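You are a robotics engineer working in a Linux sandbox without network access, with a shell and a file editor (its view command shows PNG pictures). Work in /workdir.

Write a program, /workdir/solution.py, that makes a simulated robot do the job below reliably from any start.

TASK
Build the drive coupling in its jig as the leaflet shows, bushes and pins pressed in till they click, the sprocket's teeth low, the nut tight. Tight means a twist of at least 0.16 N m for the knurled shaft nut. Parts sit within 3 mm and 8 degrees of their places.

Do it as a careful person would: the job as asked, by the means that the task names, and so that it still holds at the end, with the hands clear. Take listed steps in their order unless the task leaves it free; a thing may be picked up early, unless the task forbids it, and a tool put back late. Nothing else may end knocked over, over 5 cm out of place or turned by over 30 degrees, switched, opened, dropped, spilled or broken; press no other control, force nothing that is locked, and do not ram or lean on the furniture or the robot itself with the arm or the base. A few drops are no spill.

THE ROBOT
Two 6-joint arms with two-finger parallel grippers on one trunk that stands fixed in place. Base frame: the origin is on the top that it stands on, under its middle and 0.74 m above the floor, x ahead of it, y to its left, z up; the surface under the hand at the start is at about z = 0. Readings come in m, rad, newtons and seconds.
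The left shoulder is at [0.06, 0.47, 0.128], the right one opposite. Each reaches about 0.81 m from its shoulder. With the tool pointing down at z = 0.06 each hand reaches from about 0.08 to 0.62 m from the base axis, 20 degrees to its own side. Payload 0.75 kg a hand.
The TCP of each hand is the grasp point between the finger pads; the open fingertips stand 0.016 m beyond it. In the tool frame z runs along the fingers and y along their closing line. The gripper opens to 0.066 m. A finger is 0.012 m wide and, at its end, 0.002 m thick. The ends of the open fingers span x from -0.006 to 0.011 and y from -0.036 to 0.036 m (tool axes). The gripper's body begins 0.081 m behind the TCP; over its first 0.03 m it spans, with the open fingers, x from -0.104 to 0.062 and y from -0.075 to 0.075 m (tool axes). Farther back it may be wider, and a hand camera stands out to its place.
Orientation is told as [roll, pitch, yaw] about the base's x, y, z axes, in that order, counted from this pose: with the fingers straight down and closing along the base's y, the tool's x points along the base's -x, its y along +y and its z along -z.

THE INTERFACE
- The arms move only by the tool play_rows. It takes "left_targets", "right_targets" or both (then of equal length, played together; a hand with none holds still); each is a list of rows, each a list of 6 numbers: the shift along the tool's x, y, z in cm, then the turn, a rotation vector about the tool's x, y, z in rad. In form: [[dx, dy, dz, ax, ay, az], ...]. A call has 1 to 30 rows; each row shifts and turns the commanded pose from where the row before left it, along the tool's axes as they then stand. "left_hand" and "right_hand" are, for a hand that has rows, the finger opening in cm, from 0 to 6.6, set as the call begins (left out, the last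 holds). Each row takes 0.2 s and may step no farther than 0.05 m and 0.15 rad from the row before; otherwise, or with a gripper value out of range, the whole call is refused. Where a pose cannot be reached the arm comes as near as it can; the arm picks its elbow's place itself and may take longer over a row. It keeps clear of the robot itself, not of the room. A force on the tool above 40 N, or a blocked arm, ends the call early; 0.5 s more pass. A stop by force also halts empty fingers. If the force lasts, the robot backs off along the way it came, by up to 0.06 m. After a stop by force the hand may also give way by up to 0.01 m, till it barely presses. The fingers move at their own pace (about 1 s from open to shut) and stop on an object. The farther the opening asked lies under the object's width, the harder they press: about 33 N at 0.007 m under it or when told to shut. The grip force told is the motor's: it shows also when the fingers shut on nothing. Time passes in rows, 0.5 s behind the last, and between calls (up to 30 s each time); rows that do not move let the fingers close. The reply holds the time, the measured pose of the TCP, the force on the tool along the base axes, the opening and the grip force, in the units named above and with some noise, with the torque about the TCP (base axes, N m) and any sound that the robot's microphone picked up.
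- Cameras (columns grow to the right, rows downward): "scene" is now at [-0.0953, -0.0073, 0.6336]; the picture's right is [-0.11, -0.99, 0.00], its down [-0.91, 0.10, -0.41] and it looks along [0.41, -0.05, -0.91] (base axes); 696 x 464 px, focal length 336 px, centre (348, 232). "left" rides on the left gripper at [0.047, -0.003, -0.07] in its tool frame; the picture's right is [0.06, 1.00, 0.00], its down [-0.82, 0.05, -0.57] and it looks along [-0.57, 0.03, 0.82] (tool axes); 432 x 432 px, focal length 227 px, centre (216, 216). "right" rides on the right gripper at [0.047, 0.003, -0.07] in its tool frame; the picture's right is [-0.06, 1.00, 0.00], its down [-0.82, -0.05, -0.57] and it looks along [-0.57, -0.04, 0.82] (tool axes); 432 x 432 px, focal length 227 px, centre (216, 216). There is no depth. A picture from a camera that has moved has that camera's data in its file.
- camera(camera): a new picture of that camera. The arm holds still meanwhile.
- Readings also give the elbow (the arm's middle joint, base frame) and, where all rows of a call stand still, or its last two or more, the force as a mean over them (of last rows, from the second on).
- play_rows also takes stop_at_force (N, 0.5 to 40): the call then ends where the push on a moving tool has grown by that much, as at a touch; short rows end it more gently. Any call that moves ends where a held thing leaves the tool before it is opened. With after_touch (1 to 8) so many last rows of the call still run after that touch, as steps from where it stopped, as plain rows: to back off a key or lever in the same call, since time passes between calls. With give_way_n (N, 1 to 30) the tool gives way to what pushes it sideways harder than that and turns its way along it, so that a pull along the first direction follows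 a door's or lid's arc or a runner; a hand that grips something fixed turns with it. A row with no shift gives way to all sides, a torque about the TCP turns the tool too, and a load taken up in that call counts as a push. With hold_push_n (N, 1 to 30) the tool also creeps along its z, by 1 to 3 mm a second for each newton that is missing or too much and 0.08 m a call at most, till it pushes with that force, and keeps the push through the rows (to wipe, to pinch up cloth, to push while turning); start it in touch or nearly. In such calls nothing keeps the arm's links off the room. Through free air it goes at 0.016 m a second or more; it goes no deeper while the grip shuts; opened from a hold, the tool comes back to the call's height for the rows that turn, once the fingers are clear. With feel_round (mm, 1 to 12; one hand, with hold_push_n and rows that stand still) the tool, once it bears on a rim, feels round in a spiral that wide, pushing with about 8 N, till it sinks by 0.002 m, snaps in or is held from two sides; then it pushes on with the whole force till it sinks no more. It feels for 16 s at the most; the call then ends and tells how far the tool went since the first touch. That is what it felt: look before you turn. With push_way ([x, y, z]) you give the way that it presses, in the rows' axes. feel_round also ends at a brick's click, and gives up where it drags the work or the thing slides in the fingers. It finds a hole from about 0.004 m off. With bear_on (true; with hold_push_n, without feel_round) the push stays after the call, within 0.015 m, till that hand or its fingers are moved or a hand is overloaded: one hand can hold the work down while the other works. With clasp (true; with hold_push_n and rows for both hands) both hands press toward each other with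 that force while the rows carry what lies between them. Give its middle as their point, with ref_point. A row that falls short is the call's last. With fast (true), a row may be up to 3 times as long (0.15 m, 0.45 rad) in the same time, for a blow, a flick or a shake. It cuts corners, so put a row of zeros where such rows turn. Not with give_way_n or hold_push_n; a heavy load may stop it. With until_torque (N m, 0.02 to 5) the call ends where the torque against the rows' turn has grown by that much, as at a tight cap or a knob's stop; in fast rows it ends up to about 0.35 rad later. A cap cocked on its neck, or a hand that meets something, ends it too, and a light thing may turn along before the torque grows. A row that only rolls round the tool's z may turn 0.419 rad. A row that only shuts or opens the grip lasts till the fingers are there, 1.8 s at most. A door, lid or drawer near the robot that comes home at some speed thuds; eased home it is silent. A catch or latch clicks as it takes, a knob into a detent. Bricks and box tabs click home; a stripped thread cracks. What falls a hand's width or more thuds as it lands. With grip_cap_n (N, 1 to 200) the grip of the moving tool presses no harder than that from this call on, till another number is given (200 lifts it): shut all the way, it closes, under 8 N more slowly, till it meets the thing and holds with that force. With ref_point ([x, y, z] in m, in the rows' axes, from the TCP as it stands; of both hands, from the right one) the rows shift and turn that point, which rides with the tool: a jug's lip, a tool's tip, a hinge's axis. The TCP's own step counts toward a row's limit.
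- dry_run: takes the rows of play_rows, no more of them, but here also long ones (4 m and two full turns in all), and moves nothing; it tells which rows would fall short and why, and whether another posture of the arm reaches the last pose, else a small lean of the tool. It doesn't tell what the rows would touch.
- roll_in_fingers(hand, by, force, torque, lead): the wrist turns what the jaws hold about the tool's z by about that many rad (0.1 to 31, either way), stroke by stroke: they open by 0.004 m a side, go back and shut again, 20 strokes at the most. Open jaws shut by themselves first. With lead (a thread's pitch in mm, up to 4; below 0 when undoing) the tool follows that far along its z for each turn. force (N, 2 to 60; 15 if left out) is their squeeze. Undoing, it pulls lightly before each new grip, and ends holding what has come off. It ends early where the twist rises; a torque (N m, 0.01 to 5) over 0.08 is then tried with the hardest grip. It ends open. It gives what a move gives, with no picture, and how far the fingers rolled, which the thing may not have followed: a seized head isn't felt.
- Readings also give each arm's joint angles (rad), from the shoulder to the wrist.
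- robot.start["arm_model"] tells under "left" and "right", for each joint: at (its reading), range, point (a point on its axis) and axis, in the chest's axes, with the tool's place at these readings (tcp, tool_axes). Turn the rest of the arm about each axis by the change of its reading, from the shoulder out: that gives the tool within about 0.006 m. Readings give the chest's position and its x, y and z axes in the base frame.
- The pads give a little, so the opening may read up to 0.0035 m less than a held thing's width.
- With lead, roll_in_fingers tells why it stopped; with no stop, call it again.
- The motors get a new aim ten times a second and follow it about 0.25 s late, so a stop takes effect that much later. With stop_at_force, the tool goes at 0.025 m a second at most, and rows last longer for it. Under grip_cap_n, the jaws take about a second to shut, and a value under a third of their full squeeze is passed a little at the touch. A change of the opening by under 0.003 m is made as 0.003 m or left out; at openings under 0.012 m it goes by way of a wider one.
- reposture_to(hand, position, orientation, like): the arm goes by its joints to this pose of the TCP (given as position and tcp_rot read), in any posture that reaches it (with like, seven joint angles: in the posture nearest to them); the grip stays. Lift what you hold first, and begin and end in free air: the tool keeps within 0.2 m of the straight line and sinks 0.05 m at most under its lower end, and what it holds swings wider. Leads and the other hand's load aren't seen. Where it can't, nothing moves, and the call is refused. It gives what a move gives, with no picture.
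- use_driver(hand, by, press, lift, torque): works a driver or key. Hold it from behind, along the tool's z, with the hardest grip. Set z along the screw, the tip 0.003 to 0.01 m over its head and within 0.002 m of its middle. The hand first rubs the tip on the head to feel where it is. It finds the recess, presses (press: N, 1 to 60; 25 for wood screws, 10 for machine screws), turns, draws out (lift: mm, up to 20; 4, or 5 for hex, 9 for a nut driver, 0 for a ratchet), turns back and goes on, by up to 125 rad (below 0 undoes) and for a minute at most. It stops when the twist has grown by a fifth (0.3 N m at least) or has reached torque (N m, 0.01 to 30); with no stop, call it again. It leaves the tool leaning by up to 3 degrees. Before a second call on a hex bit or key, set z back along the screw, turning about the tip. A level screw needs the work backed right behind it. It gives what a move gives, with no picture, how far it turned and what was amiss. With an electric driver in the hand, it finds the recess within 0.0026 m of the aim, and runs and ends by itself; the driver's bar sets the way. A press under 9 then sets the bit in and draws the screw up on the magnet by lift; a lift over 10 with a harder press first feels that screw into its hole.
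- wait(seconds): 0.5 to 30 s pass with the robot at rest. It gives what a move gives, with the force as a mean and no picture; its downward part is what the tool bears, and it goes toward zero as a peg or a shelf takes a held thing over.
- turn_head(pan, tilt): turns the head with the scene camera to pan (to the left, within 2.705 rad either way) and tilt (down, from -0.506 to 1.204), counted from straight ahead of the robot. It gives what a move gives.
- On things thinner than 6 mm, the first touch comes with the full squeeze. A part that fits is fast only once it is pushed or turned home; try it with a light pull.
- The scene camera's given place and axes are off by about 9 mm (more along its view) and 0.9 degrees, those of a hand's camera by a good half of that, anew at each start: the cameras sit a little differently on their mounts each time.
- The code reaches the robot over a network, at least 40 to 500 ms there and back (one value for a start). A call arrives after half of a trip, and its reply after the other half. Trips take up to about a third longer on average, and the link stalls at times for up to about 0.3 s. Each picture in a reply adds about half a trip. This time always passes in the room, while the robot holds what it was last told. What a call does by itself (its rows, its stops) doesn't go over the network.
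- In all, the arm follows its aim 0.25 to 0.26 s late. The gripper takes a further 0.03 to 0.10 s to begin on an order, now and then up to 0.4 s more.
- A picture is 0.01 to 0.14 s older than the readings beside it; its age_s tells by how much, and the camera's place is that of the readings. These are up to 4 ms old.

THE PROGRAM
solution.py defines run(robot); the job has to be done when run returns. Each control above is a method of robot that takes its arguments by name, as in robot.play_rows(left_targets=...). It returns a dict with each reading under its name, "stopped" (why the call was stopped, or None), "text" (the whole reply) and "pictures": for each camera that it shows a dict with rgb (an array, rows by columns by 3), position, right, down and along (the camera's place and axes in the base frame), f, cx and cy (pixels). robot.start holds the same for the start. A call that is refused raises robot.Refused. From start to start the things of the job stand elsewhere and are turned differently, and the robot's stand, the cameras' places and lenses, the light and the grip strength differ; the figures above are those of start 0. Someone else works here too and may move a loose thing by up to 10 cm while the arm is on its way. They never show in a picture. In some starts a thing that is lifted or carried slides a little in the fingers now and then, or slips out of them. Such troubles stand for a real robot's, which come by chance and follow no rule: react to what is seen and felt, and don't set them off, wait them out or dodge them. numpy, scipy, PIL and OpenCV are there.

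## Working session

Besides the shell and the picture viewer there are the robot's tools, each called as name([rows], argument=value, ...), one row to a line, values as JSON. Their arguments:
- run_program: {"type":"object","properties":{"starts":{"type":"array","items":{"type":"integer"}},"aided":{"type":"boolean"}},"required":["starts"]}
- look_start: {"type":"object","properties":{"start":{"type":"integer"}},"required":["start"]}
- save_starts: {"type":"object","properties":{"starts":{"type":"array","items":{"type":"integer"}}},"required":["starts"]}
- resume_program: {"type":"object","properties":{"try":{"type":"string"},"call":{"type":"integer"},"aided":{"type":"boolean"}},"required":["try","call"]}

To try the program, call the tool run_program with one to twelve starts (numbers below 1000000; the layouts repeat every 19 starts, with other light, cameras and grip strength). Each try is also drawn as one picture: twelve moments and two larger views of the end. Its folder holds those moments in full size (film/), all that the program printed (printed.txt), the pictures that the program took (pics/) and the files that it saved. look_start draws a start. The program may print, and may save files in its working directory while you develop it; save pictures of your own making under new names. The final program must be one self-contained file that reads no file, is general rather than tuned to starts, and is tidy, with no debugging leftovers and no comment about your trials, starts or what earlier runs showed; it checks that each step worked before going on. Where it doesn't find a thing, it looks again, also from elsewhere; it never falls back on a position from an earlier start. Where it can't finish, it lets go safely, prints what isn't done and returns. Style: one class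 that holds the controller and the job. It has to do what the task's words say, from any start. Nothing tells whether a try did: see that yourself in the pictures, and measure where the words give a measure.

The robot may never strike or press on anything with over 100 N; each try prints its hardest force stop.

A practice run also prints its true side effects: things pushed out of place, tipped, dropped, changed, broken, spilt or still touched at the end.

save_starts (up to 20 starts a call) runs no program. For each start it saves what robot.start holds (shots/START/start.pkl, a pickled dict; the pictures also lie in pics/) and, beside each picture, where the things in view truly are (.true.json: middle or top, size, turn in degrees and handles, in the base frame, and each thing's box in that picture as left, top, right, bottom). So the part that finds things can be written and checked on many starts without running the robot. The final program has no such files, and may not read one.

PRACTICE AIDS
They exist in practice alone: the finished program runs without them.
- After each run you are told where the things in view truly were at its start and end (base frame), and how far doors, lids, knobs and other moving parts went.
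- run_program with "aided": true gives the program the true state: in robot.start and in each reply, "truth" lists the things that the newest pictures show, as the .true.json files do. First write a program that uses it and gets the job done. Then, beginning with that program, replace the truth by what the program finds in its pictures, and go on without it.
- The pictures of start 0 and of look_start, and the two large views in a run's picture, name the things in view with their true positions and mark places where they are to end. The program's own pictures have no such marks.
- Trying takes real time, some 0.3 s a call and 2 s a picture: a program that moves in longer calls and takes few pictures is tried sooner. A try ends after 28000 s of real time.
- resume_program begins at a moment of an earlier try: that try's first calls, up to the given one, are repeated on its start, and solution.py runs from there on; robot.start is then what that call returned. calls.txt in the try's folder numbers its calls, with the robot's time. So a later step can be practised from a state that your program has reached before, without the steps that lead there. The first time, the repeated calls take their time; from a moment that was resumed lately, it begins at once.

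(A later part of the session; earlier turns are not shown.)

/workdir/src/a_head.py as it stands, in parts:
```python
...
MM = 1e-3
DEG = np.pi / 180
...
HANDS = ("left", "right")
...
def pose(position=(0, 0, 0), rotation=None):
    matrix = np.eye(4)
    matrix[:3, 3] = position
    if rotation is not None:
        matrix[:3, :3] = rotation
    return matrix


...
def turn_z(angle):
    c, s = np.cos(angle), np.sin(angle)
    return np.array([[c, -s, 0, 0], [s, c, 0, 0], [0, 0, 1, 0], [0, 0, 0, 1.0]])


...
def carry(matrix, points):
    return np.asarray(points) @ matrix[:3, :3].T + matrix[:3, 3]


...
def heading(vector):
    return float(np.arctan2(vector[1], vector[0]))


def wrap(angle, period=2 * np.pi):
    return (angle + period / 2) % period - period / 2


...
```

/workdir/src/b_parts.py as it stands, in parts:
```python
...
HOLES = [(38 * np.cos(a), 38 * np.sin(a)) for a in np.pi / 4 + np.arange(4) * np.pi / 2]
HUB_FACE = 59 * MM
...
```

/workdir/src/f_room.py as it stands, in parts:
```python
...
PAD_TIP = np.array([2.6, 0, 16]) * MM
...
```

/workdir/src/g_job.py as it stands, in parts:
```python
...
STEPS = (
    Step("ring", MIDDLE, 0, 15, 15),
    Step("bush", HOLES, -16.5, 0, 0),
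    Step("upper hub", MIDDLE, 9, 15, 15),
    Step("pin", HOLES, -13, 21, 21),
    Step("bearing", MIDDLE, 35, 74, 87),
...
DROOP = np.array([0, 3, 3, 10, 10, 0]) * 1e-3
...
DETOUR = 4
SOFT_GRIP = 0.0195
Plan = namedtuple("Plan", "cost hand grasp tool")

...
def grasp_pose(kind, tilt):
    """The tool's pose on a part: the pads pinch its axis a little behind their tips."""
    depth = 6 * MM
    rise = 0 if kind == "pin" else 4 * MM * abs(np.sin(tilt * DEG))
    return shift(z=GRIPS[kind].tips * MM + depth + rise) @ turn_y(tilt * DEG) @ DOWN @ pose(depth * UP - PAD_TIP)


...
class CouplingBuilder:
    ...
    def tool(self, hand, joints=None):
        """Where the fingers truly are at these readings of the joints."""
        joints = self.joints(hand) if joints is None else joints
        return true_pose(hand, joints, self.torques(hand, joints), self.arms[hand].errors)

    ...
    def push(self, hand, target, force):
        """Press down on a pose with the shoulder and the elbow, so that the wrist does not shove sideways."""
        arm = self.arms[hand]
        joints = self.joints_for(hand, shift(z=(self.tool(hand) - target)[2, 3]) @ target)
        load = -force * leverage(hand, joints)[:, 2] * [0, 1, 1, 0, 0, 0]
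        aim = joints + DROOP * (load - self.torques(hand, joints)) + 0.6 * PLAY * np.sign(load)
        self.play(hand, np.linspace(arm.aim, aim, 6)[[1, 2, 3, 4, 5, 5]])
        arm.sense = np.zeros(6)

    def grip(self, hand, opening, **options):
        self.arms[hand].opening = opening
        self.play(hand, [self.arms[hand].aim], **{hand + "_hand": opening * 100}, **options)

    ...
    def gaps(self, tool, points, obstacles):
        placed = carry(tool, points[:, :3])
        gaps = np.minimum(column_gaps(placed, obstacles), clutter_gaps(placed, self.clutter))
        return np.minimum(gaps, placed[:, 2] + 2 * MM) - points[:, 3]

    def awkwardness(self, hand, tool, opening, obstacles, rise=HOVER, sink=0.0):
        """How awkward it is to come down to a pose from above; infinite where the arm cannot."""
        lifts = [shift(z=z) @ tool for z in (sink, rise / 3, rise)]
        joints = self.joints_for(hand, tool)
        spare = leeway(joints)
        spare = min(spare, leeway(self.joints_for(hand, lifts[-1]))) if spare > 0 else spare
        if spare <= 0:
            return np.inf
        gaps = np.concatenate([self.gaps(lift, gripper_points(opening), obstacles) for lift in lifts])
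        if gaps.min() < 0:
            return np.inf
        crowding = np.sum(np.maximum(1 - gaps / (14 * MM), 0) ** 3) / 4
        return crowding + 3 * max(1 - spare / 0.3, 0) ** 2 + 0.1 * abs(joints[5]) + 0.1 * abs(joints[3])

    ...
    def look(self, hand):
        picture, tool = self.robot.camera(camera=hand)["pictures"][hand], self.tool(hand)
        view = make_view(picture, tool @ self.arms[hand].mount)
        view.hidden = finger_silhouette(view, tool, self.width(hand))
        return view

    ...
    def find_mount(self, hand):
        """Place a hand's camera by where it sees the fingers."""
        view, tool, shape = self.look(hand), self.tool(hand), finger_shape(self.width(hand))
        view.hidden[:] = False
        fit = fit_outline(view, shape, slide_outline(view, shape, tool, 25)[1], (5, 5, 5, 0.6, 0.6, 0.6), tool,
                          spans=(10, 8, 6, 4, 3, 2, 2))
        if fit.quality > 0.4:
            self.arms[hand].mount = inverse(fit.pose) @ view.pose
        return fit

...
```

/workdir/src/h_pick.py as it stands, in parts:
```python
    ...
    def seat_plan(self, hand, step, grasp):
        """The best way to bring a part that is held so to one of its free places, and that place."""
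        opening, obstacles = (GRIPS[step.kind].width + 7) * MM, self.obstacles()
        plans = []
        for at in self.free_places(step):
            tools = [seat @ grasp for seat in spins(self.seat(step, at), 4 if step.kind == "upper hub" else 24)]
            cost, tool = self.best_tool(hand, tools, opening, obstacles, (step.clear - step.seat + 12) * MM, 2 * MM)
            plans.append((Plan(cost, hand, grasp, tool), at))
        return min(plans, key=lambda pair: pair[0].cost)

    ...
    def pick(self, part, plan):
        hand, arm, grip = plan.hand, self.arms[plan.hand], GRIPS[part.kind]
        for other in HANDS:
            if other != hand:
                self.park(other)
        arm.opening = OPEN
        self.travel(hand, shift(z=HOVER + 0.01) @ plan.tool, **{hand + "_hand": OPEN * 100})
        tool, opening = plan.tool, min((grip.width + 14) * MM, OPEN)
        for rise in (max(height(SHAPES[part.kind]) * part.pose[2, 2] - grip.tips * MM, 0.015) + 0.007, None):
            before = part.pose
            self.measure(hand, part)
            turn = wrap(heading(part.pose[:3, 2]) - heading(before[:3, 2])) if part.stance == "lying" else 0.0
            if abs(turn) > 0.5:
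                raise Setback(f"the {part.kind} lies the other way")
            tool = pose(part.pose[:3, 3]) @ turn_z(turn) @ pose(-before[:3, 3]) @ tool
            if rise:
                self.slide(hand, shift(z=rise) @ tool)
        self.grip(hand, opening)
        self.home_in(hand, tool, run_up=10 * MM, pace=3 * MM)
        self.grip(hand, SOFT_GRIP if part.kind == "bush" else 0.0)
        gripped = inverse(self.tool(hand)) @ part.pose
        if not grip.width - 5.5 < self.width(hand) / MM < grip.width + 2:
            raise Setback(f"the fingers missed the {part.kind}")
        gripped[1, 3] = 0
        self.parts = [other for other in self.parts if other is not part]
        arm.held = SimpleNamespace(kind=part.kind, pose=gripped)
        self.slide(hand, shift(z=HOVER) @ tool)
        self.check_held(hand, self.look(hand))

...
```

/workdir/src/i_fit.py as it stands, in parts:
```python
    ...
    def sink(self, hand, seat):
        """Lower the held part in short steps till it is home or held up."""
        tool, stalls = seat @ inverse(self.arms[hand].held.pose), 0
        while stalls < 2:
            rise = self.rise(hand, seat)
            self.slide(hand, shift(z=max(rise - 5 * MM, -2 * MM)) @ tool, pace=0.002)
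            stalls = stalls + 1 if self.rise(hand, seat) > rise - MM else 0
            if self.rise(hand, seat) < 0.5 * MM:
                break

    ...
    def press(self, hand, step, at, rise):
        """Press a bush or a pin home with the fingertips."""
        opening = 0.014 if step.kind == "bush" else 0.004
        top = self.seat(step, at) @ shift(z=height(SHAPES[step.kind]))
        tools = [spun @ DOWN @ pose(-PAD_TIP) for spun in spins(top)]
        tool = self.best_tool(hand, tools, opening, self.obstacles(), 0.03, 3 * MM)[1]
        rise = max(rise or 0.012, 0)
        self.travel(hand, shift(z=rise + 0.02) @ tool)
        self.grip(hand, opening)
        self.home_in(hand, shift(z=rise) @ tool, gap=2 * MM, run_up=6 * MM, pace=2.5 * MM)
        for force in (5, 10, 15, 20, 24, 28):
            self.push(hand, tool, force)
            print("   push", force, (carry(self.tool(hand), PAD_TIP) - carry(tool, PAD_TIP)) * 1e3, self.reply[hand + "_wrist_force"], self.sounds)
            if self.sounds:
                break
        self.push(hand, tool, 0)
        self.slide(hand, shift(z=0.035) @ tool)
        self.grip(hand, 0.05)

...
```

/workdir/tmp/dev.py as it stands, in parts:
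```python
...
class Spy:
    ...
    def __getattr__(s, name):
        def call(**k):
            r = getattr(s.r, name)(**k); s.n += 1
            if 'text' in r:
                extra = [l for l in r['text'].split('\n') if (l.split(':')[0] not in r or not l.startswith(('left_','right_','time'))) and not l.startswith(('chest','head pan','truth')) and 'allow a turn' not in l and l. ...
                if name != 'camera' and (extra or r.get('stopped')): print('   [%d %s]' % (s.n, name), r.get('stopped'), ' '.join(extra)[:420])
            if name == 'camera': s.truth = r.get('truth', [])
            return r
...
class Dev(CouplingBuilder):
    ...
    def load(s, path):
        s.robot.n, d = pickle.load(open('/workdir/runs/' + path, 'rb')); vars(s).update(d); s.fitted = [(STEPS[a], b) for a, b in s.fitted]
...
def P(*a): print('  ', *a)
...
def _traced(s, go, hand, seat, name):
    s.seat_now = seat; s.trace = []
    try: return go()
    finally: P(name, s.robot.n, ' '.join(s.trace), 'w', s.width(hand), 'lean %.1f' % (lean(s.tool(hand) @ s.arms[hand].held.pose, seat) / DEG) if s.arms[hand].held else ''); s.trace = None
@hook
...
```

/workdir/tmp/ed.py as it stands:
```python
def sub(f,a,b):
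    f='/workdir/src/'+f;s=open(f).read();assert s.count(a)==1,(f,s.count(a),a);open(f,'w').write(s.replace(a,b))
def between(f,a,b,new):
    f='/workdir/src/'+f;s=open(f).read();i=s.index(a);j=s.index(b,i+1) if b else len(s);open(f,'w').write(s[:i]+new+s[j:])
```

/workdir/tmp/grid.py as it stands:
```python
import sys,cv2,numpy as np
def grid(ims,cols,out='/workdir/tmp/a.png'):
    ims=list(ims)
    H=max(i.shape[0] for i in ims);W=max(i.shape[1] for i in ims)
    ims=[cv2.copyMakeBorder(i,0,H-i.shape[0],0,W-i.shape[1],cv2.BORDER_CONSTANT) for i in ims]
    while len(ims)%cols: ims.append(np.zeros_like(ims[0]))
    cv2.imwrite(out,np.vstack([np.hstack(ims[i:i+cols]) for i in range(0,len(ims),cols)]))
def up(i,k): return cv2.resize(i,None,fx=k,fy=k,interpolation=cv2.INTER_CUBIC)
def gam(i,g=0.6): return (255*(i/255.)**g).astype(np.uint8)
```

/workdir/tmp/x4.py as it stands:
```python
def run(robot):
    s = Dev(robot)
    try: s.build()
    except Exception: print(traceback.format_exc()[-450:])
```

run_program(starts=[0,2], aided=true)

```text
start 0: the program ran to its end; ended at 818 s after 487 calls; force stops 0; side effects: dc pin1 is still touched; picture: runs/021_start0/film.png
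truly, at the start (base frame, m): bronze thrust ring middle [0.465, 0.053, 0.005], turned -46.0 degrees; upper coupling hub middle [0.386, 0.205, 0.039], turned 179.0 degrees; ball bearing middle [0.175, 0.0, 0.006], turned 164.0 degrees; brass distance collar middle [0.106, -0.12, 0.007], turned -110.0 degrees; chain sprocket middle [0.265, -0.163, 0.008], turned 26.0 degrees; rubber bush middle [0.196, 0.239, 0.012], turned 93.0 degrees; drive pin middle [0.249, -0.271, 0.007], turned -180.0 degrees; rubber bush middle [0.211, 0.342, 0.012], turned 84.0 degrees; drive pin middle [0.401, -0.081, 0.007], turned 104.0 degrees; rubber bush middle [0.262, 0.311, 0.012], turned 134.0 degrees; drive pin middle [0.4, 0.062, 0.007], turned 35.0 degrees; rubber bush middle [0.201, 0.142, 0.012], turned 103.0 degrees; drive pin middle [0.315, -0.294, 0.007], turned -137.0 degrees; knurled shaft nut middle [0.309, -0.442, 0.008], turned -56.0 degrees; pin block middle [0.39, -0.24, 0.015], turned -90.0 degrees; lower coupling hub middle [0.31, 0.0, 0.043], turned -90.0 degrees
truly, at the end (base frame, m): upper coupling hub middle [0.31, -0.001, 0.106], turned -179.0 degrees; ball bearing middle [0.175, 0.0, 0.006], turned 164.0 degrees; brass distance collar middle [0.106, -0.12, 0.007], turned -110.0 degrees; chain sprocket middle [0.265, -0.163, 0.008], turned 26.0 degrees; rubber bush middle [0.283, 0.027, 0.054], turned 91.0 degrees; drive pin middle [0.249, -0.271, 0.007], turned -180.0 degrees; drive pin middle [0.115, 0.115, 0.049], turned 40.0 degrees; rubber bush middle [0.337, 0.027, 0.056], turned 44.0 degrees; drive pin middle [0.4, 0.062, 0.007], turned 35.0 degrees; rubber bush middle [0.283, -0.027, 0.054], turned 30.0 degrees; drive pin middle [0.284, -0.027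, 0.068], turned -134.0 degrees; knurled shaft nut middle [0.309, -0.442, 0.008], turned -56.0 degrees; lower coupling hub middle [0.31, 0.0, 0.043], turned -90.0 degrees; parts bin middle [0.59, 0.52, 0.063], turned -92.0 degrees; pin block middle [0.39, -0.24, 0.015], turned -90.0 degrees

start 2: the program ran to its end; ended at 342 s after 141 calls; force stops 0; side effects: dc bush2 is still touched; picture: runs/021_start2/film.png
truly, at the start (base frame, m): bronze thrust ring middle [0.317, 0.042, 0.005], turned 151.0 degrees; upper coupling hub middle [0.277, 0.433, 0.039], turned 49.0 degrees; ball bearing middle [0.319, 0.241, 0.006], turned 37.0 degrees; brass distance collar middle [0.291, -0.288, 0.007], turned -132.0 degrees; chain sprocket middle [0.103, -0.288, 0.008], turned 99.0 degrees; rubber bush middle [0.079, 0.213, 0.012], turned -134.0 degrees; drive pin middle [0.161, -0.118, 0.007], turned -72.0 degrees; rubber bush middle [0.099, 0.344, 0.012], turned -39.0 degrees; drive pin middle [0.176, -0.057, 0.007], turned 173.0 degrees; rubber bush middle [0.139, 0.203, 0.012], turned 156.0 degrees; drive pin middle [0.232, -0.156, 0.007], turned -48.0 degrees; rubber bush middle [0.049, 0.281, 0.012], turned 39.0 degrees; drive pin middle [0.185, -0.208, 0.007], turned 6.0 degrees; knurled shaft nut middle [0.124, -0.17, 0.008], turned 86.0 degrees; lower coupling hub middle [0.21, 0.1, 0.043], turned -90.0 degrees; leaflet middle [0.503, 0.121, 0.133], turned -84.0 degrees
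truly, at the end (base frame, m): bronze thrust ring middle [0.21, 0.1, 0.063], turned 122.0 degrees; ball bearing middle [0.319, 0.241, 0.006], turned 37.0 degrees; brass distance collar middle [0.291, -0.288, 0.007], turned -132.0 degrees; chain sprocket middle [0.103, -0.288, 0.008], turned 99.0 degrees; rubber bush middle [0.079, 0.213, 0.012], turned -134.0 degrees; drive pin middle [0.161, -0.118, 0.007], turned -72.0 degrees; rubber bush middle [0.099, 0.344, 0.012], turned -39.0 degrees; drive pin middle [0.176, -0.057, 0.007], turned 173.0 degrees; rubber bush middle [0.137, 0.203, 0.012], turned 161.0 degrees; drive pin middle [0.232, -0.156, 0.007], turned -48.0 degrees; rubber bush middle [0.049, 0.281, 0.012], turned 39.0 degrees; drive pin middle [0.185, -0.208, 0.007], turned 6.0 degrees; knurled shaft nut middle [0.124, -0.17, 0.008], turned 86.0 degrees; lower coupling hub middle [0.21, 0.1, 0.043], turned -90.0 degrees; ear defenders middle [0.51, -0.4, 0.041], turned -20.0 degrees; leaflet middle [0.503, 0.121, 0.133], turned -84.0 degrees
```

```bash
cd /workdir; cat > o.sh <<'E'
#!/bin/bash
cat /workdir/runs/$1*/out.txt | sed 's/np.float64//g; s/  */ /g; s/\[ /[/g; s/-0\. /0 /g; s/0\. /0 /g' | grep -vE "^(sight|mount)|^ *[~^]+ *$" | cut -c1-${2:-300}
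E
./o.sh 021_start0 330 | grep -vE "measure|^ hub" | sed -n '8,200p' | awk '/^ feel/{n=split($0,a,"\\) \\("); if(n>5){s=" feel.."; for(i=n-4;i<=n;i++) s=s"("a[i]")"; print s; next}} {print}' | head -120; ./o.sh 021_start2 200 | tail -n +9
```

```text
== 01 call 82
## bush left cost 0.0 lean 0 [0.2 0.24] ov 0.88 cpu 1.3
 grip 96 0.0204 6.9 tip z 14.7
 held 98 q 0.60 [-0.7 -0.2 1.3 0 0 0 ]
 held 100 q 0.56 [0.3 -0.1 -0.1 0 0.3 0 ]
 feel..(0.5 -0.8 7.1 F1)(0.6 -0.2 5.1 F1)(-0.4 1.7 1.0 F-1)(0.2 -0.2 -1.6 F2)(-0.4 -0.0 -3.4 F2) w 0.0204 lean 0.3)
 sink 115 (0.2 -0.8 9.0 F4) (0.9 -1.2 5.9 F4) (0.5 -0.4 2.5 F3) (0.2 -0.6 -0.7 F10) w 0.0228 lean 0.4
 inspect 119 q 0.94 rise -0.3 [0.2 0 -0.6 0.9 0.2 0 ]
 push 5 [-0.26 2.03 1.25] [-0.2, 2.1, 1.3] []
 push 10 [0.06 2.24 0.84] [2.4, -4.9, 8.5] []
 push 15 [0.2 2.06 0.72] [2.7, -4.4, 14.5] []
 push 20 [0.2 2.06 0.72] [1.8, 0.1, 15.5] []
 push 24 [0.3 2.4 0.84] [-3.6, 5.8, 16.5] []
 [132 play_rows] None heard: snap
 push 28 [-0.21 2.62 -0.26] [2.7, -4.1, 20.3] ['snap']
 inspect 136 q 0.96 rise -1.1 [0.1 0 -1.4 0.9 -0.2 0 ]
== 02 call 136
## bush left cost 0.0 lean 0 [0.2 0.14] ov 0.88 cpu 0.7
 grip 149 0.0207 6.3 tip z 15.8
 held 151 q 0.59 [-1. -0.1 1.2 0 -0.4 0 ]
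 held 153 q 0.53 [0.1 -0.3 -0.2 0 0.1 0.2]
 feel..(-0.1 -0.5 6.5 F3)(0.4 -0.2 6.3 F-0)(-0.8 1.6 1.6 F-4)(-0.1 1.2 -1.9 F-0)(-0.5 0.3 -3.2 F2) w 0.0228 lean 0.2)
 sink 167 (-2.0 -0.7 9.2 F5) (-1.8 -0.7 4.9 F4) (-1.7 -0.2 0.4 F1) w 0.0228 lean 0.2
 inspect 171 q 0.94 rise -0.2 [-0.5 0.2 -0.6 0.6 -1. 0 ]
 push 5 [-0.18 0.81 0.82] [-2.3, 4.7, 3.3] []
 push 10 [0.35 0.53 0.81] [-5.6, 13.0, 5.3] []
 push 15 [0.36 0.4 0.71] [-0.8, 1.2, 13.1] []
 push 20 [0.37 0.47 0.71] [-2.2, 6.2, 12.6] []
 push 24 [0.14 0.43 0.61] [-3.9, 10.3, 15.9] []
 [183 play_rows] None heard: snap
 push 28 [0.04 0.72 -0.4 ] [-3.6, 8.8, 17.0] ['snap']
 inspect 187 q 0.94 rise -2.0 [0.2 0 -2.4 1.1 -0.1 0 ]
== 03 call 187
## bush left cost 0.0 lean 0 [0.27 0.31] ov 0.87 cpu 0.6
 grip 201 0.0205 7.0 tip z 16.8
 held 203 q 0.51 [-1.6 0.1 1.8 0 -0.3 0 ]
 held 205 q 0.51 [0.1 0 0.5 0.1 2.3 0 ]
 feel..(0.3 -0.3 4.4 F0)(-0.0 -0.8 4.4 F0)(-0.3 0.3 3.1 F-2)(0.9 -1.5 1.4 F3)(0.8 -0.6 -3.0 F1) w 0.0205 lean 0.3)
 sink 217 (0.1 -2.6 9.8 F4) (-1.3 -0.8 3.2 F1) (-1.2 -0.8 0.2 F3) w 0.0227 lean 0.2
 inspect 221 q 0.94 rise 0.3 [-0.3 -0.3 0 0.9 -0.5 0 ]
 push 5 [-0.61 2.27 1.23] [-4.7, 9.1, -0.3] []
 push 10 [-0.26 1.8 1.14] [-4.5, 8.5, 3.5] []
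 push 15 [-0.12 1.74 1.01] [1.4, -1.3, 11.9] []
 push 20 [-0.12 1.64 1.21] [-2.5, 5.1, 15.5] []
 push 24 [-0.04 1.67 1.21] [-3.1, 7.0, 17.9] []
 push 28 [0.01 1.73 1.1 ] [-4.3, 7.5, 18.9] []
 inspect 237 q 0.94 rise 0.3 [0.4 -0.3 0.2 0.9 0.1 0 ]
== 04 call 237
## bush left cost 0.0 lean 0 [0.21 0.34] ov 0.87 cpu 0.3
 grip 249 0.0207 6.4 tip z 16.5
 held 251 q 0.55 [-1.5 0.1 1.6 0.1 -0.4 0 ]
 held 253 q 0.46 [0 -0.1 0.4 0 1.9 0.1]
 feel..(-0.1 -0.3 6.8 F0)(0.4 -2.0 6.1 F3)(0.7 -1.4 4.4 F-1)(-0.5 0.8 0.8 F-3)(0.7 -0.2 -3.0 F0) w 0.0229 lean 0.5)
 sink 266 (0.8 -0.8 12.7 F4) (0.6 -0.6 12.7 F3) w 0.0229 lean 0.7
 inspect 270 q 0.23 rise None [0 -0.1 17.2 0.4 -0.5 0 ]
 push 5 [-0.29 0.71 12.71] [0.8, -1.1, 3.6] []
 push 10 [0.25 -0.51 10.72] [3.9, -8.9, 7.8] []
 push 15 [-0.89 2.89 1.18] [-3.5, 7.1, 3.6] []
 push 20 [-0.53 2.32 0.98] [5.4, -8.2, 18.7] []
 push 24 [-0.61 2.25 0.92] [2.3, -6.5, 20.9] []
 push 28 [-0.52 2.2 0.79] [4.4, -7.4, 25.1] []
 [289 play_rows] None heard: snap
 inspect 292 q 0.94 rise -1.2 [-0.1 0.3 -1.1 0 -1. 0 ]
== 05 call 292
## upper hub left cost 0.0 lean 0 [0.39 0.21] ov 0.96 cpu 0.2
 grip 307 0.0153 33.2 tip z 31.4
 held 309 q 0.76 [-0.1 0.3 0.1 -0.2 -0.8 -0.2]
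 held 311 q 0.78 [0.1 -0.1 5.3 0.3 0.1 -2.6]
 feel..(-0.6 -1.0 4.2 F-4)(-0.4 1.0 2.6 F-6)(-0.1 -0.5 2.6 F-3)(0.3 0.2 0.7 F-7)(0.5 0.2 -3.1 F-6) w 0.0153 lean 0.5)
 sink 326 (0.5 -0.3 0.5 F2) w 0.0153 lean 0.4
 inspect 330 q 0.85 rise -0.1 [0.6 -0.4 -0.1 0.6 -1.1 0 ]
== 06 call 330
## pin right cost 1.6 lean 22 [0.3 -0.29] ov 0.89 cpu 0.6
 grip 343 0.0155 33.6 tip z 2.7
 held 345 q 0.63 [-1. -1. 0.8 0 -1.4 0.9]
 held 347 q 0.80 [-1.3 1.3 -2.5 0 -2.5 -1.8]
 feel..(0.3 0.2 3.5 F2)(0.0 0.3 2.4 F3)(0.1 -0.3 0.8 F0)(0.2 0.4 -1.9 F3)(-0.1 0.0 -4.9 F1) w 0.0155 lean 0.9)
 sink 363 (-0.1 -0.2 24.9 F4) (-0.2 -0.4 19.1 F4) (-0.3 -0.1 13.3 F3) (-0.1 -0.2 8.1 F3) (-0.1 0.1 2.1 F4) (0.1 0.6 0.1 F6) w 0.0155 lean 0.4
 inspect 367 q 0.65 rise 2.0 [0.5 -1.1 1.6 0.6 -0.8 0 ]
 push 5 [-0.34 -2.83 1. ] [-6.1, -9.6, -0.9] []
 push 10 [0.7 -1.24 0.31] [2.1, 5.7, 11.6] []
 push 15 [0.46 -1.13 0.19] [1.1, 1.5, 14.2] []
 [378 play_rows] None heard: snap
 push 20 [0.05 -1.26 -0.79] [-0.6, -2.6, 14.6] ['snap']
 inspect 382 q 0.80 rise -1.4 [0.4 0.3 -2. 0.9 -0.2 0 ]
== 07 call 382
## pin right cost 1.0 lean 0 [0.38 -0.08] ov 0.87 ('put', array([0.13, 0.09])) cpu 12.0
 grip 397 0.0155 33.3 tip z 3.4
 held 399 q 0.57 [-0.8 -0.5 0.9 0 1. 0.1]
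== 07 call 404
## pin right cost 0.9 lean 30 [0.11 0.12] ov 0.70 cpu 0.4
 grip 421 0.0155 32.6 tip z 3.0
 held 423 q 0.78 [0.6 -0.9 -0.4 0.1 0.9 1.7]
the pin cannot be brought to its place as it is held
## pin right cost 0.9 lean 30 [0.11 0.12] ov 0.65 cpu 0.4
 grip 442 0.0155 32.9 tip z 3.9
 held 444 q 0.71 [0.6 -0.9 -0.7 0 0.6 0.9]
the pin cannot be brought to its place as it is held
## pin right cost 0.9 lean 30 [0.1 0.12] ov 0.67 cpu 0.4
 grip 464 0.0155 33.1 tip z 2.8
 held 466 q 0.83 [0.7 -0.5 -0.5 0 1. 0.8]
the pin cannot be brought to its place as it is held
## pin right cost 0.9 lean 30 [0.1 0.13] ov 0.75 cpu 0.4
 grip 485 0.0155 33.1 tip z 3.7
 held 487 q 0.71 [0.9 -0.8 -0.6 0.1 0.6 1.9]
the pin cannot be brought to its place as it is held
 File "solution.py", line 1324, in attempt
 self.insert(take.hand, step)
 File "solution.py", line 1253, in insert
 seat, at = self.line_up(hand, step)
 File "solution.py", line 1216, in line_up
 raise Setback(f"the {step.kind} cannot be brought to its place as it is held")
<run_path>.Setback: the pin cannot be brought to its place as it is held

 feel 68 (0.5 -0.3 9.0 F-0) (2.2 0.6 8.8 F-0) (0.3 1.5 6.1 F-0) (0.8 0.5 6.1 F2) (0.8 -0.2 4.5 F1) (0.2 -0.0 2.3 F1) (-0.3 -0.4 2.1 F2) (-0.1 0.3 -5.9 F1) w 0.0428 lean 0.6
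 sink 71 (0.3 -0.5 4.0 F2) (0.2 -0.4 0.6 F5) (0.2 -0.5 -0.2 F7) w 0.0428 lean 0.3
 hub 75 q 0.98 [0.3 -0.7 -0.1 0 0.1 -0.3]
 inspect 75 q 0.84 rise -0.1 [0.5 -0.8 -0.2 0.2 -0.2 0 ]
== 01 call 75
## bush left cost 0.0 lean 0 [0.13 0.2 ] ov 0.73 cpu 1.1
 measure 79 q 0.87 [-0.6 -0.9 -0.4 0 ]
 measure 81 q 0.82 [0.1 -0.3 0.1 0 ]
 [88 play_rows] stopped in row 1 (left hand): the held thing left the tool; the commanded pose is now the measured one stopped in row 1 (left hand): the held thing left the tool; the commanded pose is
the left arm was stopped: stopped in row 1 (left hand): the held thing left the tool; the commanded pose is now the measured one
## bush left cost 0.0 lean 0 [0.13 0.2 ] ov 0.75 cpu 0.9
 measure 96 q 0.88 [-0.6 -0.8 -0.6 0 ]
 measure 98 q 0.83 [0.3 0.1 -0.1 0 ]
 [105 play_rows] stopped in row 1 (left hand): the held thing left the tool; the commanded pose is now the measured one stopped in row 1 (left hand): the held thing left the tool; the commanded pose i
 [106 reposture_to] stopped (left hand): the held thing left the tool; the commanded pose is now the measured one stopped (left hand): the held thing left the tool; the commanded pose is now the measu
the left arm was stopped: stopped in row 1 (left hand): the held thing left the tool; the commanded pose is now the measured one
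## bush left cost 0.0 lean 0 [0.13 0.2 ] ov 0.68 cpu 1.1
 measure 113 q 0.87 [-1.2 -1.6 -0.5 0 ]
 measure 115 q 0.83 [0 -0.4 0.3 0 ]
 [123 play_rows] stopped in row 1 (left hand): the held thing left the tool; the commanded pose is now the measured one stopped in row 1 (left hand): the held thing left the tool; the commanded pose i
the left arm was stopped: stopped in row 1 (left hand): the held thing left the tool; the commanded pose is now the measured one
## bush left cost 0.0 lean 0 [0.13 0.2 ] ov 0.70 cpu 1.0
 measure 131 q 0.89 [0.1 -0.6 -0.4 0 ]
 measure 133 q 0.83 [-0.1 -0.3 0 0 ]
 [140 play_rows] stopped in row 1 (left hand): the held thing left the tool; the commanded pose is now the measured one stopped in row 1 (left hand): the held thing left the tool; the commanded pose i
the left arm was stopped: stopped in row 1 (left hand): the held thing left the tool; the commanded pose is now the measured one
 File "solution.py", line 1403, in <lambda>
 setattr(Dev, name, lambda s, *a, **k: f(s, lambda: base(s, *a, **k), *a, **k))
 File "solution.py", line 780, in play
 raise Setback(f"the {hand} arm was stopped: {reason}")
<run_path>.Setback: the left arm was stopped: stopped in row 1 (left hand): the held thing left the tool; the commanded pose is now the measured one
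```

```bash
cd /workdir; python3 - <<'E'
import json
d=json.load(open('/workdir/shots/0/pics/000_scene.true.json')) if 0 else None
import glob; print(glob.glob('/workdir/shots/0/**',recursive=True)[:12])
f=glob.glob('/workdir/shots/0/**/*scene*.true.json',recursive=True)[0]; d=json.load(open(f)); print(str(d)[:500])
E
cat > tmp/p4.py <<'E'
exec(open('/workdir/tmp/ld.py').read())
class R: pass
for n in range(19):
    r=R(); r.start=pickle.load(open(f'/workdir/shots/{n}/start.pkl','rb')); s=CouplingBuilder(r)
    tr=json.load(open(glob.glob(f'/workdir/shots/{n}/**/*scene*.true.json',recursive=True)[0]))
    tr=tr if isinstance(tr,list) else tr['things']
    hub=[t for t in tr if t['name'].startswith('lower')]
    if not hub: print(n,'none'); continue
    hub=hub[0]; s.hub=pose((*hub['middle'][:2],HUB_FACE))@turn_z(wrap(hub.get('turn_deg',hub.get('turn',0))*DEG,np.pi/2))
    s.fitted=[(st,at) for st in STEPS[:4] for at in st.places]; out=[]
    for at in HOLES:
        s.fitted.remove((STEPS[3],at))
        out.append('/'.join('%.1f'%min(min(s.seat_plan(h,STEPS[3],grasp_pose('pin',t))[0].cost for t in (48,54,62)),9) for h in HANDS))
        s.fitted.append((STEPS[3],at))
    print(n,s.hub[:2,3],round(heading(s.hub[:3,0])/DEG),out)
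E
python3 tmp/p4.py
```

```text
['/workdir/shots/0/', '/workdir/shots/0/start.pkl', '/workdir/shots/0/pics', '/workdir/shots/0/pics/000_scene.png', '/workdir/shots/0/pics/000_left.json', '/workdir/shots/0/pics/000_left.png', '/workdir/shots/0/pics/000_scene.json', '/workdir/shots/0/pics/000_scene.true.json', '/workdir/shots/0/pics/000_right.true.json', '/workdir/shots/0/pics/000_right.png', '/workdir/shots/0/pics/000_left.true.json', '/workdir/shots/0/pics/000_right.json']
{'time_s': 0.0, 'things': [{'name': 'bronze thrust ring', 'centre': [0.465, 0.053, 0.005], 'size': [0.044, 0.044, 0.009], 'yaw': -46.0, 'tilt': 0, 'foot_top_z': [0.0, 0.009], 'box': [285, 122, 304, 139]}, {'name': 'upper coupling hub', 'centre': [0.386, 0.205, 0.039], 'size': [0.11, 0.11, 0.078], 'yaw': 179.0, 'tilt': 0, 'foot_top_z': [0.0, 0.078], 'box': [201, 141, 253, 187]}, {'name': 'ball bearing', 'centre': [0.175, 0.0, 0.006], 'size': [0.035, 0.035, 0.011], 'yaw': 164.0, 'tilt': 0, 'foot_tTraceback (most recent call last):
  File "/workdir/tmp/p4.py", line 9, in <module>
    hub=hub[0]; s.hub=pose((*hub['middle'][:2],HUB_FACE))@turn_z(wrap(hub.get('turn_deg',hub.get('turn',0))*DEG,np.pi/2))
                             ~~~^^^^^^^^^^
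KeyError: 'middle'
```

```bash
cd /workdir; sed -i "s/hub\['middle'\]/hub['centre']/; s/hub.get('turn_deg',hub.get('turn',0))/hub['yaw']/" tmp/p4.py; python3 tmp/p4.py
```

```text
0 [0.31 0.  ] 0 ['2.3/6.1', '2.4/2.4', '2.4/2.4', '9.0/2.3']
1 [0.21 0.  ] 0 ['2.3/2.8', '2.3/3.4', '3.2/2.3', '2.8/2.3']
2 [0.21 0.1 ] 0 ['2.3/9.0', '2.3/9.0', '2.8/3.0', '2.7/2.3']
3 [ 0.36 -0.05] 0 ['2.3/9.0', '2.4/2.3', '2.6/2.4', '9.0/2.3']
4 [0.36 0.05] 0 ['2.3/9.0', '2.4/2.6', '2.3/2.4', '9.0/2.3']
5 [0.31 0.  ] 0 ['2.3/6.1', '2.4/2.4', '2.4/2.4', '9.0/2.3']
6 none
7 [0.36 0.05] 0 ['2.3/9.0', '2.4/2.6', '2.3/2.4', '9.0/2.3']
8 [0.26 0.05] 0 ['2.3/9.0', '2.3/2.6', '2.3/2.3', '2.9/2.3']
9 [0.36 0.05] 0 ['2.3/9.0', '2.4/2.6', '2.3/2.4', '9.0/2.3']
10 [0.36 0.05] 0 ['2.3/9.0', '2.4/2.6', '2.3/2.4', '9.0/2.3']
11 none
12 [0.31 0.1 ] 0 ['2.3/9.0', '2.4/2.9', '2.3/2.4', '3.1/2.3']
13 [0.26 0.05] 0 ['2.3/9.0', '2.3/2.6', '2.3/2.3', '2.9/2.3']
14 [0.31 0.  ] 0 ['2.3/6.1', '2.4/2.4', '2.4/2.4', '9.0/2.3']
15 [0.31 0.  ] 0 ['2.3/6.1', '2.4/2.4', '2.4/2.4', '9.0/2.3']
16 [0.21 0.05] 0 ['2.3/3.2', '2.3/9.0', '3.2/2.4', '2.8/2.3']
17 [0.31 0.1 ] 0 ['2.3/9.0', '2.4/2.9', '2.3/2.4', '3.1/2.3']
18 [0.36 0.05] 0 ['2.3/9.0', '2.4/2.6', '2.3/2.4', '9.0/2.3']
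```

```bash
cd /workdir; cat > tmp/e1.py <<'E'
exec(open('/workdir/tmp/ed.py').read())
sub('g_job.py','''        if gaps.min() < 0:
            return np.inf
        crowding = np.sum(np.maximum(1 - gaps / (14 * MM), 0) ** 3) / 4
''','''        if gaps.min() < -4 * MM:
            return np.inf
        crowding = np.sum(np.maximum(1 - gaps / (14 * MM), 0) ** 3) / 4 + 5 * max(-gaps.min(), 0) / MM
''')
sub('g_job.py','HOLES, -16.5, 0, 0','HOLES, -17.7, 0, 0')
sub('g_job.py','HOLES, -13, 21, 21','HOLES, -14.5, 21, 21')
sub('g_job.py','SOFT_GRIP = 0.0195\n','')
sub('g_job.py','aim = joints + DROOP * (load - self','aim = joints + DROOP * (1.35 * load - self')
sub('h_pick.py','(step.clear - step.seat + 12) * MM, 2 * MM)','(step.clear - step.seat + 12) * MM, 3 * MM)')
sub('h_pick.py','''        self.grip(hand, SOFT_GRIP if part.kind == "bush" else 0.0)''','''        self.grip(hand, 0.0, grip_cap_n=12 if part.kind == "bush" else 200)''')
sub('h_pick.py','grip.width - 5.5 < self','grip.width - (10 if part.kind == "bush" else 5) < self')
sub('i_fit.py','''        for force in (5, 10, 15, 20, 24, 28):''','''        for force in (7, 14, 20, 25, 29, 33, 37):''')
sub('i_fit.py','''            if self.sounds:
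                break''','''            if self.sounds or self.reply[hand + "_wrist_force"][2] > 32:
                break''')
sub('i_fit.py','''            print("   push", force, (carry(self.tool(hand), PAD_TIP) - carry(tool, PAD_TIP)) * 1e3, self.reply[hand + "_wrist_force"], self.sounds)
''','')
sub('i_fit.py','while stalls < 2:','while stalls < 3:')
sub('i_fit.py','''            self.look(hand)
            if "twist" in self.reply["text"]:
                break
''','''            self.look(hand)
            print(carry(self.tool(hand), PAD_TIP) * 1e3)
''')
E
python3 tmp/e1.py; cat >> tmp/dev.py <<'E'
@hook
def _push(s, go, hand, target, force):
    go(); d = (carry(s.tool(hand), PAD_TIP) - carry(target, PAD_TIP)) * 1e3
    s.pushes.append('%d:(%.0f %.1f F%.0f)' % (force, np.hypot(*d[:2]), d[2], s.reply[hand + '_wrist_force'][2]))
@hook
def _press(s, go, *a):
    s.pushes = []
    try: return go()
    finally: P('press', s.robot.n, ' '.join(s.pushes), s.sounds)
E
sed -i "s/print('   \[%d %s\]' % (s.n, name), r.get('stopped'), ' '.join(extra)\[:420\])/print('   [%d %s]' % (s.n, name), ' '.join(extra)[:330])/; s/P(name, s.robot.n, ' '.join(s.trace)/P(name, s.robot.n, len(s.trace), ' '.join(s.trace[-4:])/" tmp/dev.py; ./mk.sh tmp/x4.py
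```

```text
(no output)
```

run_program(starts=[0,2], aided=true)

```text
start 0: the program ran to its end; ended at 1425 s after 784 calls; force stops 0; side effects: none; picture: runs/022_start0/film.png
truly, at the start (base frame, m): bronze thrust ring middle [0.465, 0.053, 0.005], turned -46.0 degrees; upper coupling hub middle [0.386, 0.205, 0.039], turned 179.0 degrees; ball bearing middle [0.175, 0.0, 0.006], turned 164.0 degrees; brass distance collar middle [0.106, -0.12, 0.007], turned -110.0 degrees; chain sprocket middle [0.265, -0.163, 0.008], turned 26.0 degrees; rubber bush middle [0.196, 0.239, 0.012], turned 93.0 degrees; drive pin middle [0.249, -0.271, 0.007], turned -180.0 degrees; rubber bush middle [0.211, 0.342, 0.012], turned 84.0 degrees; drive pin middle [0.401, -0.081, 0.007], turned 104.0 degrees; rubber bush middle [0.262, 0.311, 0.012], turned 134.0 degrees; drive pin middle [0.4, 0.062, 0.007], turned 35.0 degrees; rubber bush middle [0.201, 0.142, 0.012], turned 103.0 degrees; drive pin middle [0.315, -0.294, 0.007], turned -137.0 degrees; knurled shaft nut middle [0.309, -0.442, 0.008], turned -56.0 degrees; pin block middle [0.39, -0.24, 0.015], turned -90.0 degrees; lower coupling hub middle [0.31, 0.0, 0.043], turned -90.0 degrees
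truly, at the end (base frame, m): upper coupling hub middle [0.31, -0.001, 0.106], turned -179.0 degrees; ball bearing middle [0.31, -0.001, 0.099], turned 142.0 degrees; chain sprocket middle [0.31, -0.001, 0.126], turned -34.0 degrees; drive pin middle [0.283, 0.026, 0.069], turned 155.0 degrees; drive pin middle [0.336, 0.026, 0.069], turned 57.0 degrees; drive pin middle [0.283, -0.028, 0.069], turned -140.0 degrees; knurled shaft nut middle [0.31, -0.001, 0.151], turned -147.0 degrees; pin block middle [0.39, -0.24, 0.015], turned -90.0 degrees; parts bin middle [0.59, 0.52, 0.063], turned -92.0 degrees; ear defenders middle [0.61, -0.5, 0.041], turned -20.0 degrees

start 2: the program ran to its end; ended at 517 s after 236 calls; force stops 0; side effects: none; picture: runs/022_start2/film.png
truly, at the start (base frame, m): bronze thrust ring middle [0.317, 0.042, 0.005], turned 151.0 degrees; upper coupling hub middle [0.277, 0.433, 0.039], turned 49.0 degrees; ball bearing middle [0.319, 0.241, 0.006], turned 37.0 degrees; brass distance collar middle [0.291, -0.288, 0.007], turned -132.0 degrees; chain sprocket middle [0.103, -0.288, 0.008], turned 99.0 degrees; rubber bush middle [0.079, 0.213, 0.012], turned -134.0 degrees; drive pin middle [0.161, -0.118, 0.007], turned -72.0 degrees; rubber bush middle [0.099, 0.344, 0.012], turned -39.0 degrees; drive pin middle [0.176, -0.057, 0.007], turned 173.0 degrees; rubber bush middle [0.139, 0.203, 0.012], turned 156.0 degrees; drive pin middle [0.232, -0.156, 0.007], turned -48.0 degrees; rubber bush middle [0.049, 0.281, 0.012], turned 39.0 degrees; drive pin middle [0.185, -0.208, 0.007], turned 6.0 degrees; knurled shaft nut middle [0.124, -0.17, 0.008], turned 86.0 degrees; lower coupling hub middle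 [0.21, 0.1, 0.043], turned -90.0 degrees; leaflet middle [0.503, 0.121, 0.133], turned -84.0 degrees
truly, at the end (base frame, m): bronze thrust ring middle [0.209, 0.1, 0.063], turned 124.0 degrees; upper coupling hub middle [0.277, 0.433, 0.039], turned 49.0 degrees; ball bearing middle [0.319, 0.241, 0.006], turned 37.0 degrees; brass distance collar middle [0.291, -0.288, 0.007], turned -132.0 degrees; chain sprocket middle [0.103, -0.288, 0.008], turned 99.0 degrees; rubber bush middle [0.183, 0.072, 0.054], turned 151.0 degrees; drive pin middle [0.161, -0.118, 0.007], turned -72.0 degrees; rubber bush middle [0.099, 0.344, 0.012], turned -39.0 degrees; drive pin middle [0.176, -0.057, 0.007], turned 173.0 degrees; rubber bush middle [0.237, 0.074, 0.054], turned -174.0 degrees; drive pin middle [0.232, -0.156, 0.007], turned -48.0 degrees; rubber bush middle [0.182, 0.126, 0.054], turned 69.0 degrees; drive pin middle [0.185, -0.208, 0.007], turned 6.0 degrees; knurled shaft nut middle [0.124, -0.17, 0.008], turned 86.0 degrees; ear defenders middle [0.51, -0.4, 0.041], turned -20.0 degrees; parts bin middle [0.49, 0.62, 0.063], turned -92.0 degrees
```

```bash
cd /workdir; ./o.sh 022_start0 360 | grep -vE "measure|^ hub|heard: snap|^==" | awk '/^## pin/{p++} p>=2 || /press|grip/' | cut -c1-330; echo; ./o.sh 022_start2 200 | grep -E "press|grip|^[a-z#]|Setback|\] " | tail -22
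```

```text
 grip 53 0.0429 32.7 tip z 1.8
 grip 100 0.0198 8.7 tip z 15.4
 press 138 7:(1 2.0 F6) 14:(1 1.9 F16) 20:(1 1.8 F19) 25:(2 0.7 F21) 0:(1 0.9 F-1) ['snap']
 grip 152 0.0207 9.0 tip z 16.5
 press 190 7:(1 13.5 F12) 14:(2 12.7 F13) 20:(3 12.1 F18) 25:(10 6.5 F25) 29:(10 4.6 F26) 33:(10 3.6 F33) 0:(4 4.3 F-2) []
 grip 207 0.0205 8.8 tip z 14.4
 press 246 7:(1 2.5 F8) 14:(1 2.4 F14) 20:(1 2.3 F20) 25:(1 1.4 F21) 0:(1 1.3 F-1) ['snap']
 grip 260 0.0202 9.1 tip z 16.1
 press 298 7:(0 2.3 F10) 14:(0 2.0 F18) 20:(1 2.1 F16) 25:(1 1.1 F27) 0:(1 1.0 F4) ['snap']
 grip 314 0.0153 33.2 tip z 31.1
 grip 346 0.0155 33.0 tip z 3.4
 press 383 7:(0 2.8 F7) 14:(0 2.4 F15) 20:(1 0.6 F20) 0:(0 1.2 F3) ['snap, snap']
## pin right cost 1.0 lean 0 [0.38 -0.08] ov 0.91 ('put', array([0.16, 0.05])) cpu 11.0
 grip 399 0.0155 33.6 tip z 1.8
 held 401 q 0.58 [-1. -0.8 1. 0 0.8 0.8]
## pin right cost 0.8 lean 22 [0.16 0.09] ov 0.79 cpu 0.3
 grip 421 0.0155 33.2 tip z 2.7
 held 423 q 0.72 [-0.2 -0.4 0.9 0 0.8 0 ]
 held 425 q 0.65 [-0.2 0 -0.1 0 -0.4 0 ]
 feel 435 10 (0.2 0.8 3.6 F2) (-0.0 0.3 3.0 F2) (-0.1 -0.9 -0.1 F1) (-0.1 0.0 -2.5 F1) w 0.0155 lean 0.8
 sink 444 9 (-0.2 -0.7 3.1 F3) (0.4 -0.2 2.8 F8) (0.8 0.7 2.8 F7) (1.0 0.6 2.6 F9) w 0.0155 lean 1.0
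 inspect 448 q 0.97 rise 4.0 [-0.5 0.5 2.9 -0.9 -0.8 0 ]
 press 463 7:(3 2.2 F1) 14:(2 0.4 F10) 0:(1 1.6 F2) ['snap']
 inspect 464 q 0.80 rise 2.2 [0.6 0.9 1.5 -1. 0.4 0 ]
## pin left cost 1.5 lean 0 [0.4 0.08] ov 0.88 ('put', array([0.43, 0.15])) cpu 7.3
 grip 479 0.0155 33.3 tip z 1.1
 held 481 q 0.71 [-0.6 -0.1 0 0 -0.2 0.1]
## pin left cost 0.8 lean 22 [0.47 0.13] ov 0.75 cpu 0.2
 grip 500 0.0155 32.9 tip z 3.8
 held 502 q 0.77 [0.6 1.1 -2.2 -0.1 1.1 -2.4]
 held 504 q 0.71 [-0.3 -0.4 -0.1 0 -0.7 0.6]
 feel 516 12 (0.2 -0.4 5.0 F2) (0.1 -0.0 2.9 F2) (0.3 0.0 0.7 F1) (0.2 0.1 -3.8 F0) w 0.0155 lean 0.6
 sink 524 8 (-0.3 0.4 5.8 F4) (-0.4 -0.2 5.7 F8) (-0.3 -0.4 5.6 F9) (-0.3 -0.5 5.6 F8) w 0.0155 lean 0.7
 inspect 528 q 0.85 rise 1.6 [0.4 0.4 2.1 0.1 -0.6 0 ]
 press 540 7:(1 2.5 F5) 14:(2 2.0 F15) 20:(2 1.1 F16) 0:(1 1.3 F2) ['snap']
 inspect 541 q 0.84 rise 1.2 [-0.2 -0.2 1. 1. -0.5 0 ]
## pin right cost 1.9 lean 15 [0.24 -0.3 ] ov 0.81 ('put', array([0.13, 0.05])) cpu 3.1
 grip 555 0.0155 32.9 tip z 3.0
 held 557 q 0.69 [-0.4 1.3 1.5 0 -0.7 -1.3]
## pin right cost 0.9 lean 30 [0.11 0.08] ov 0.68 cpu 0.1
 grip 578 0.0155 32.5 tip z 3.9
 held 580 q 0.76 [0.2 -1. -0.3 0 0.9 1. ]
 held 583 q 0.79 [0.6 0.7 2.7 0 2.8 -1.2]
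 feel 591 8 (0.6 -0.4 2.7 F0) (0.2 -0.6 2.6 F1) (0.1 0.5 0.9 F2) (0.2 -0.3 -4.2 F2) w 0.0155 lean 0.5
 sink 599 8 (0.1 -0.1 4.0 F3) (0.2 0.2 3.2 F6) (0.2 0.2 3.0 F8) (0.3 0.9 2.8 F10) w 0.0155 lean 0.6
 inspect 603 q 0.83 rise 1.2 [0.2 0.3 0.8 -0.4 -0.2 0 ]
 press 613 7:(2 2.1 F3) 14:(2 0.6 F13) 0:(1 1.2 F-0) ['snap']
 inspect 614 q 0.75 rise 5.5 [-0.4 0.4 4.9 0.2 0 0 ]
## bearing right cost 1.5 lean 0 [0.18 0 ] ov 0.95 cpu 0.3
 grip 629 0.0339 32.6 tip z 0.3
 held 631 q 0.78 [0.2 0.1 0 0.1 0.1 0 ]
 held 633 q 0.71 [0.1 -0.2 -0.2 -0.1 0.8 0 ]
 feel 643 10 (-0.3 -0.3 2.8 F-4) (0.5 -0.4 2.3 F0) (-0.2 -1.4 0.5 F-4) (-0.5 0.4 -3.3 F-4) w 0.0335 lean 0.6
 sink 651 8 (0.1 0.7 10.8 F2) (-0.0 0.0 3.5 F1) (-0.0 0.6 1.3 F3) (-0.2 0.2 -0.2 F0) w 0.0335 lean 0.1
 inspect 655 q 0.85 rise -0.3 [-0.4 0.3 -1.1 -0.3 -0.2 0 ]
## collar right cost 1.3 lean 0 [0.11 -0.13] ov 0.81 cpu 0.2
 grip 668 0.0235 32.8 tip z 1.4
 held 670 q 0.95 [-0.2 -0.1 -0.5 0.2 -1.4 0 ]
 held 672 q 0.83 [0.1 0 -0.1 0.3 0.2 0.2]
 feel 688 16 (1.0 1.6 2.8 F3) (-0.1 -0.1 1.0 F-3) (-0.2 0.2 -1.1 F0) (-0.8 0.3 -4.4 F-3) w 0.0235 lean 1.0
 sink 694 6 (-0.2 0.2 12.9 F-1) (0.2 0.4 9.3 F3) (-0.1 0.2 3.2 F4) (-0.3 0.3 -0.3 F6) w 0.0235 lean 0.2
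 inspect 698 q 0.84 rise 0.9 [0 0.6 0.1 0 -0.4 0 ]
## sprocket right cost 0.2 lean 0 [0.27 -0.17] ov 0.88 cpu 0.2
 grip 711 0.0309 33.2 tip z 9.0
 held 713 q 0.56 [0.3 0.3 -2. 0.1 -1.8 0 ]
 held 715 q 0.56 [-0.6 -0.3 1.4 0.1 -0.4 -0.1]
 feel 729 14 (-0.3 -0.3 4.6 F-4) (-0.5 -0.4 2.6 F-3) (-0.5 0.2 1.3 F-2) (-0.7 0.5 -6.1 F3) w 0.0309 lean 0.5
 sink 733 4 (-0.9 0.3 1.8 F3) (-0.7 0.3 1.7 F5) (-0.7 0.3 1.6 F2) (-0.6 0.4 1.4 F12) w 0.0309 lean 0.4
 inspect 737 q 0.69 rise 0.8 [-0.6 0.4 0.6 -0.3 -0.4 0 ]
## nut right cost 0.6 lean 0 [0.31 -0.45] ov 0.80 cpu 0.1
 grip 750 0.0278 32.8 tip z 4.4
 held 752 q 0.65 [0.2 0.1 -1.1 0 0.2 0 ]
 held 754 q 0.67 [0.2 0 -0.2 0 -0.3 0 ]
 feel 771 17 (0.1 0.5 -0.1 F3) (0.2 0.8 -0.1 F11) (0.2 0.8 -0.3 F3) (0.2 0.9 -1.1 F6) w 0.0277 lean 0.2
 [772 roll_in_fingers] fingers rolled: 2.67 strokes: 5 stopped: the arm has no room for the strokes
[310.79 -3.91 144.36]
[311.88 -5.99 153.72]
 [776 roll_in_fingers] fingers rolled: 0.052 strokes: 3 stopped: the arm has no room for the strokes
[311.28 -4.19 140.03]
 [778 roll_in_fingers] fingers rolled: 0.052 strokes: 3 stopped: the arm has no room for the strokes
[309.15 -3.91 137.07]
 inspect 783 q 0.75 rise 10.2 [-0.3 -0.1 9.3 -0.5 0.3 0 ]

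 [41 play_rows] right hand out of reach, approached as far as the arm can: row 10 (row 10: the arm would meet the robot's body; short by 0.004 m and 0.035 rad)
## ring left cost 1.5 lean 0 [0.31 0.04] ov 0.85 cpu 0.3
 grip 58 0.0428 32.9 tip z 0.6
## bush left cost 0.0 lean 0 [0.13 0.2 ] ov 0.72 cpu 0.8
 grip 90 0.0212 8.2 tip z 14.9
 [121 play_rows] heard: snap
 press 124 7:(0 2.5 F6) 14:(0 2.2 F15) 20:(0 2.1 F22) 25:(1 1.0 F25) 0:(1 1.3 F-0) ['snap']
## bush left cost 0.0 lean 0 [0.07 0.21] ov 0.73 cpu 0.6
the bush is not where it was
## bush left cost 0.0 lean 0 [0.05 0.28] ov 0.76 cpu 0.6
 grip 146 0.0212 7.9 tip z 16.5
 [175 play_rows] heard: snap
 press 178 7:(1 2.2 F10) 14:(0 2.1 F13) 20:(0 1.9 F22) 25:(1 0.8 F21) 0:(0 1.6 F-1) ['snap']
## bush left cost 0.1 lean 0 [0.02 0.13] ov 0.71 cpu 0.4
 grip 193 0.0205 9.5 tip z 15.5
 [228 play_rows] heard: snap
 press 231 7:(0 2.7 F9) 14:(0 2.5 F15) 20:(0 2.3 F21) 25:(0 1.2 F24) 0:(0 1.6 F1) ['snap']
no bush is in sight and in reach
no bush is in sight and in reach
no bush is in sight and in reach
 raise Setback(f"no {step.kind} is in sight and in reach")
<run_path>.Setback: no bush is in sight and in reach
```

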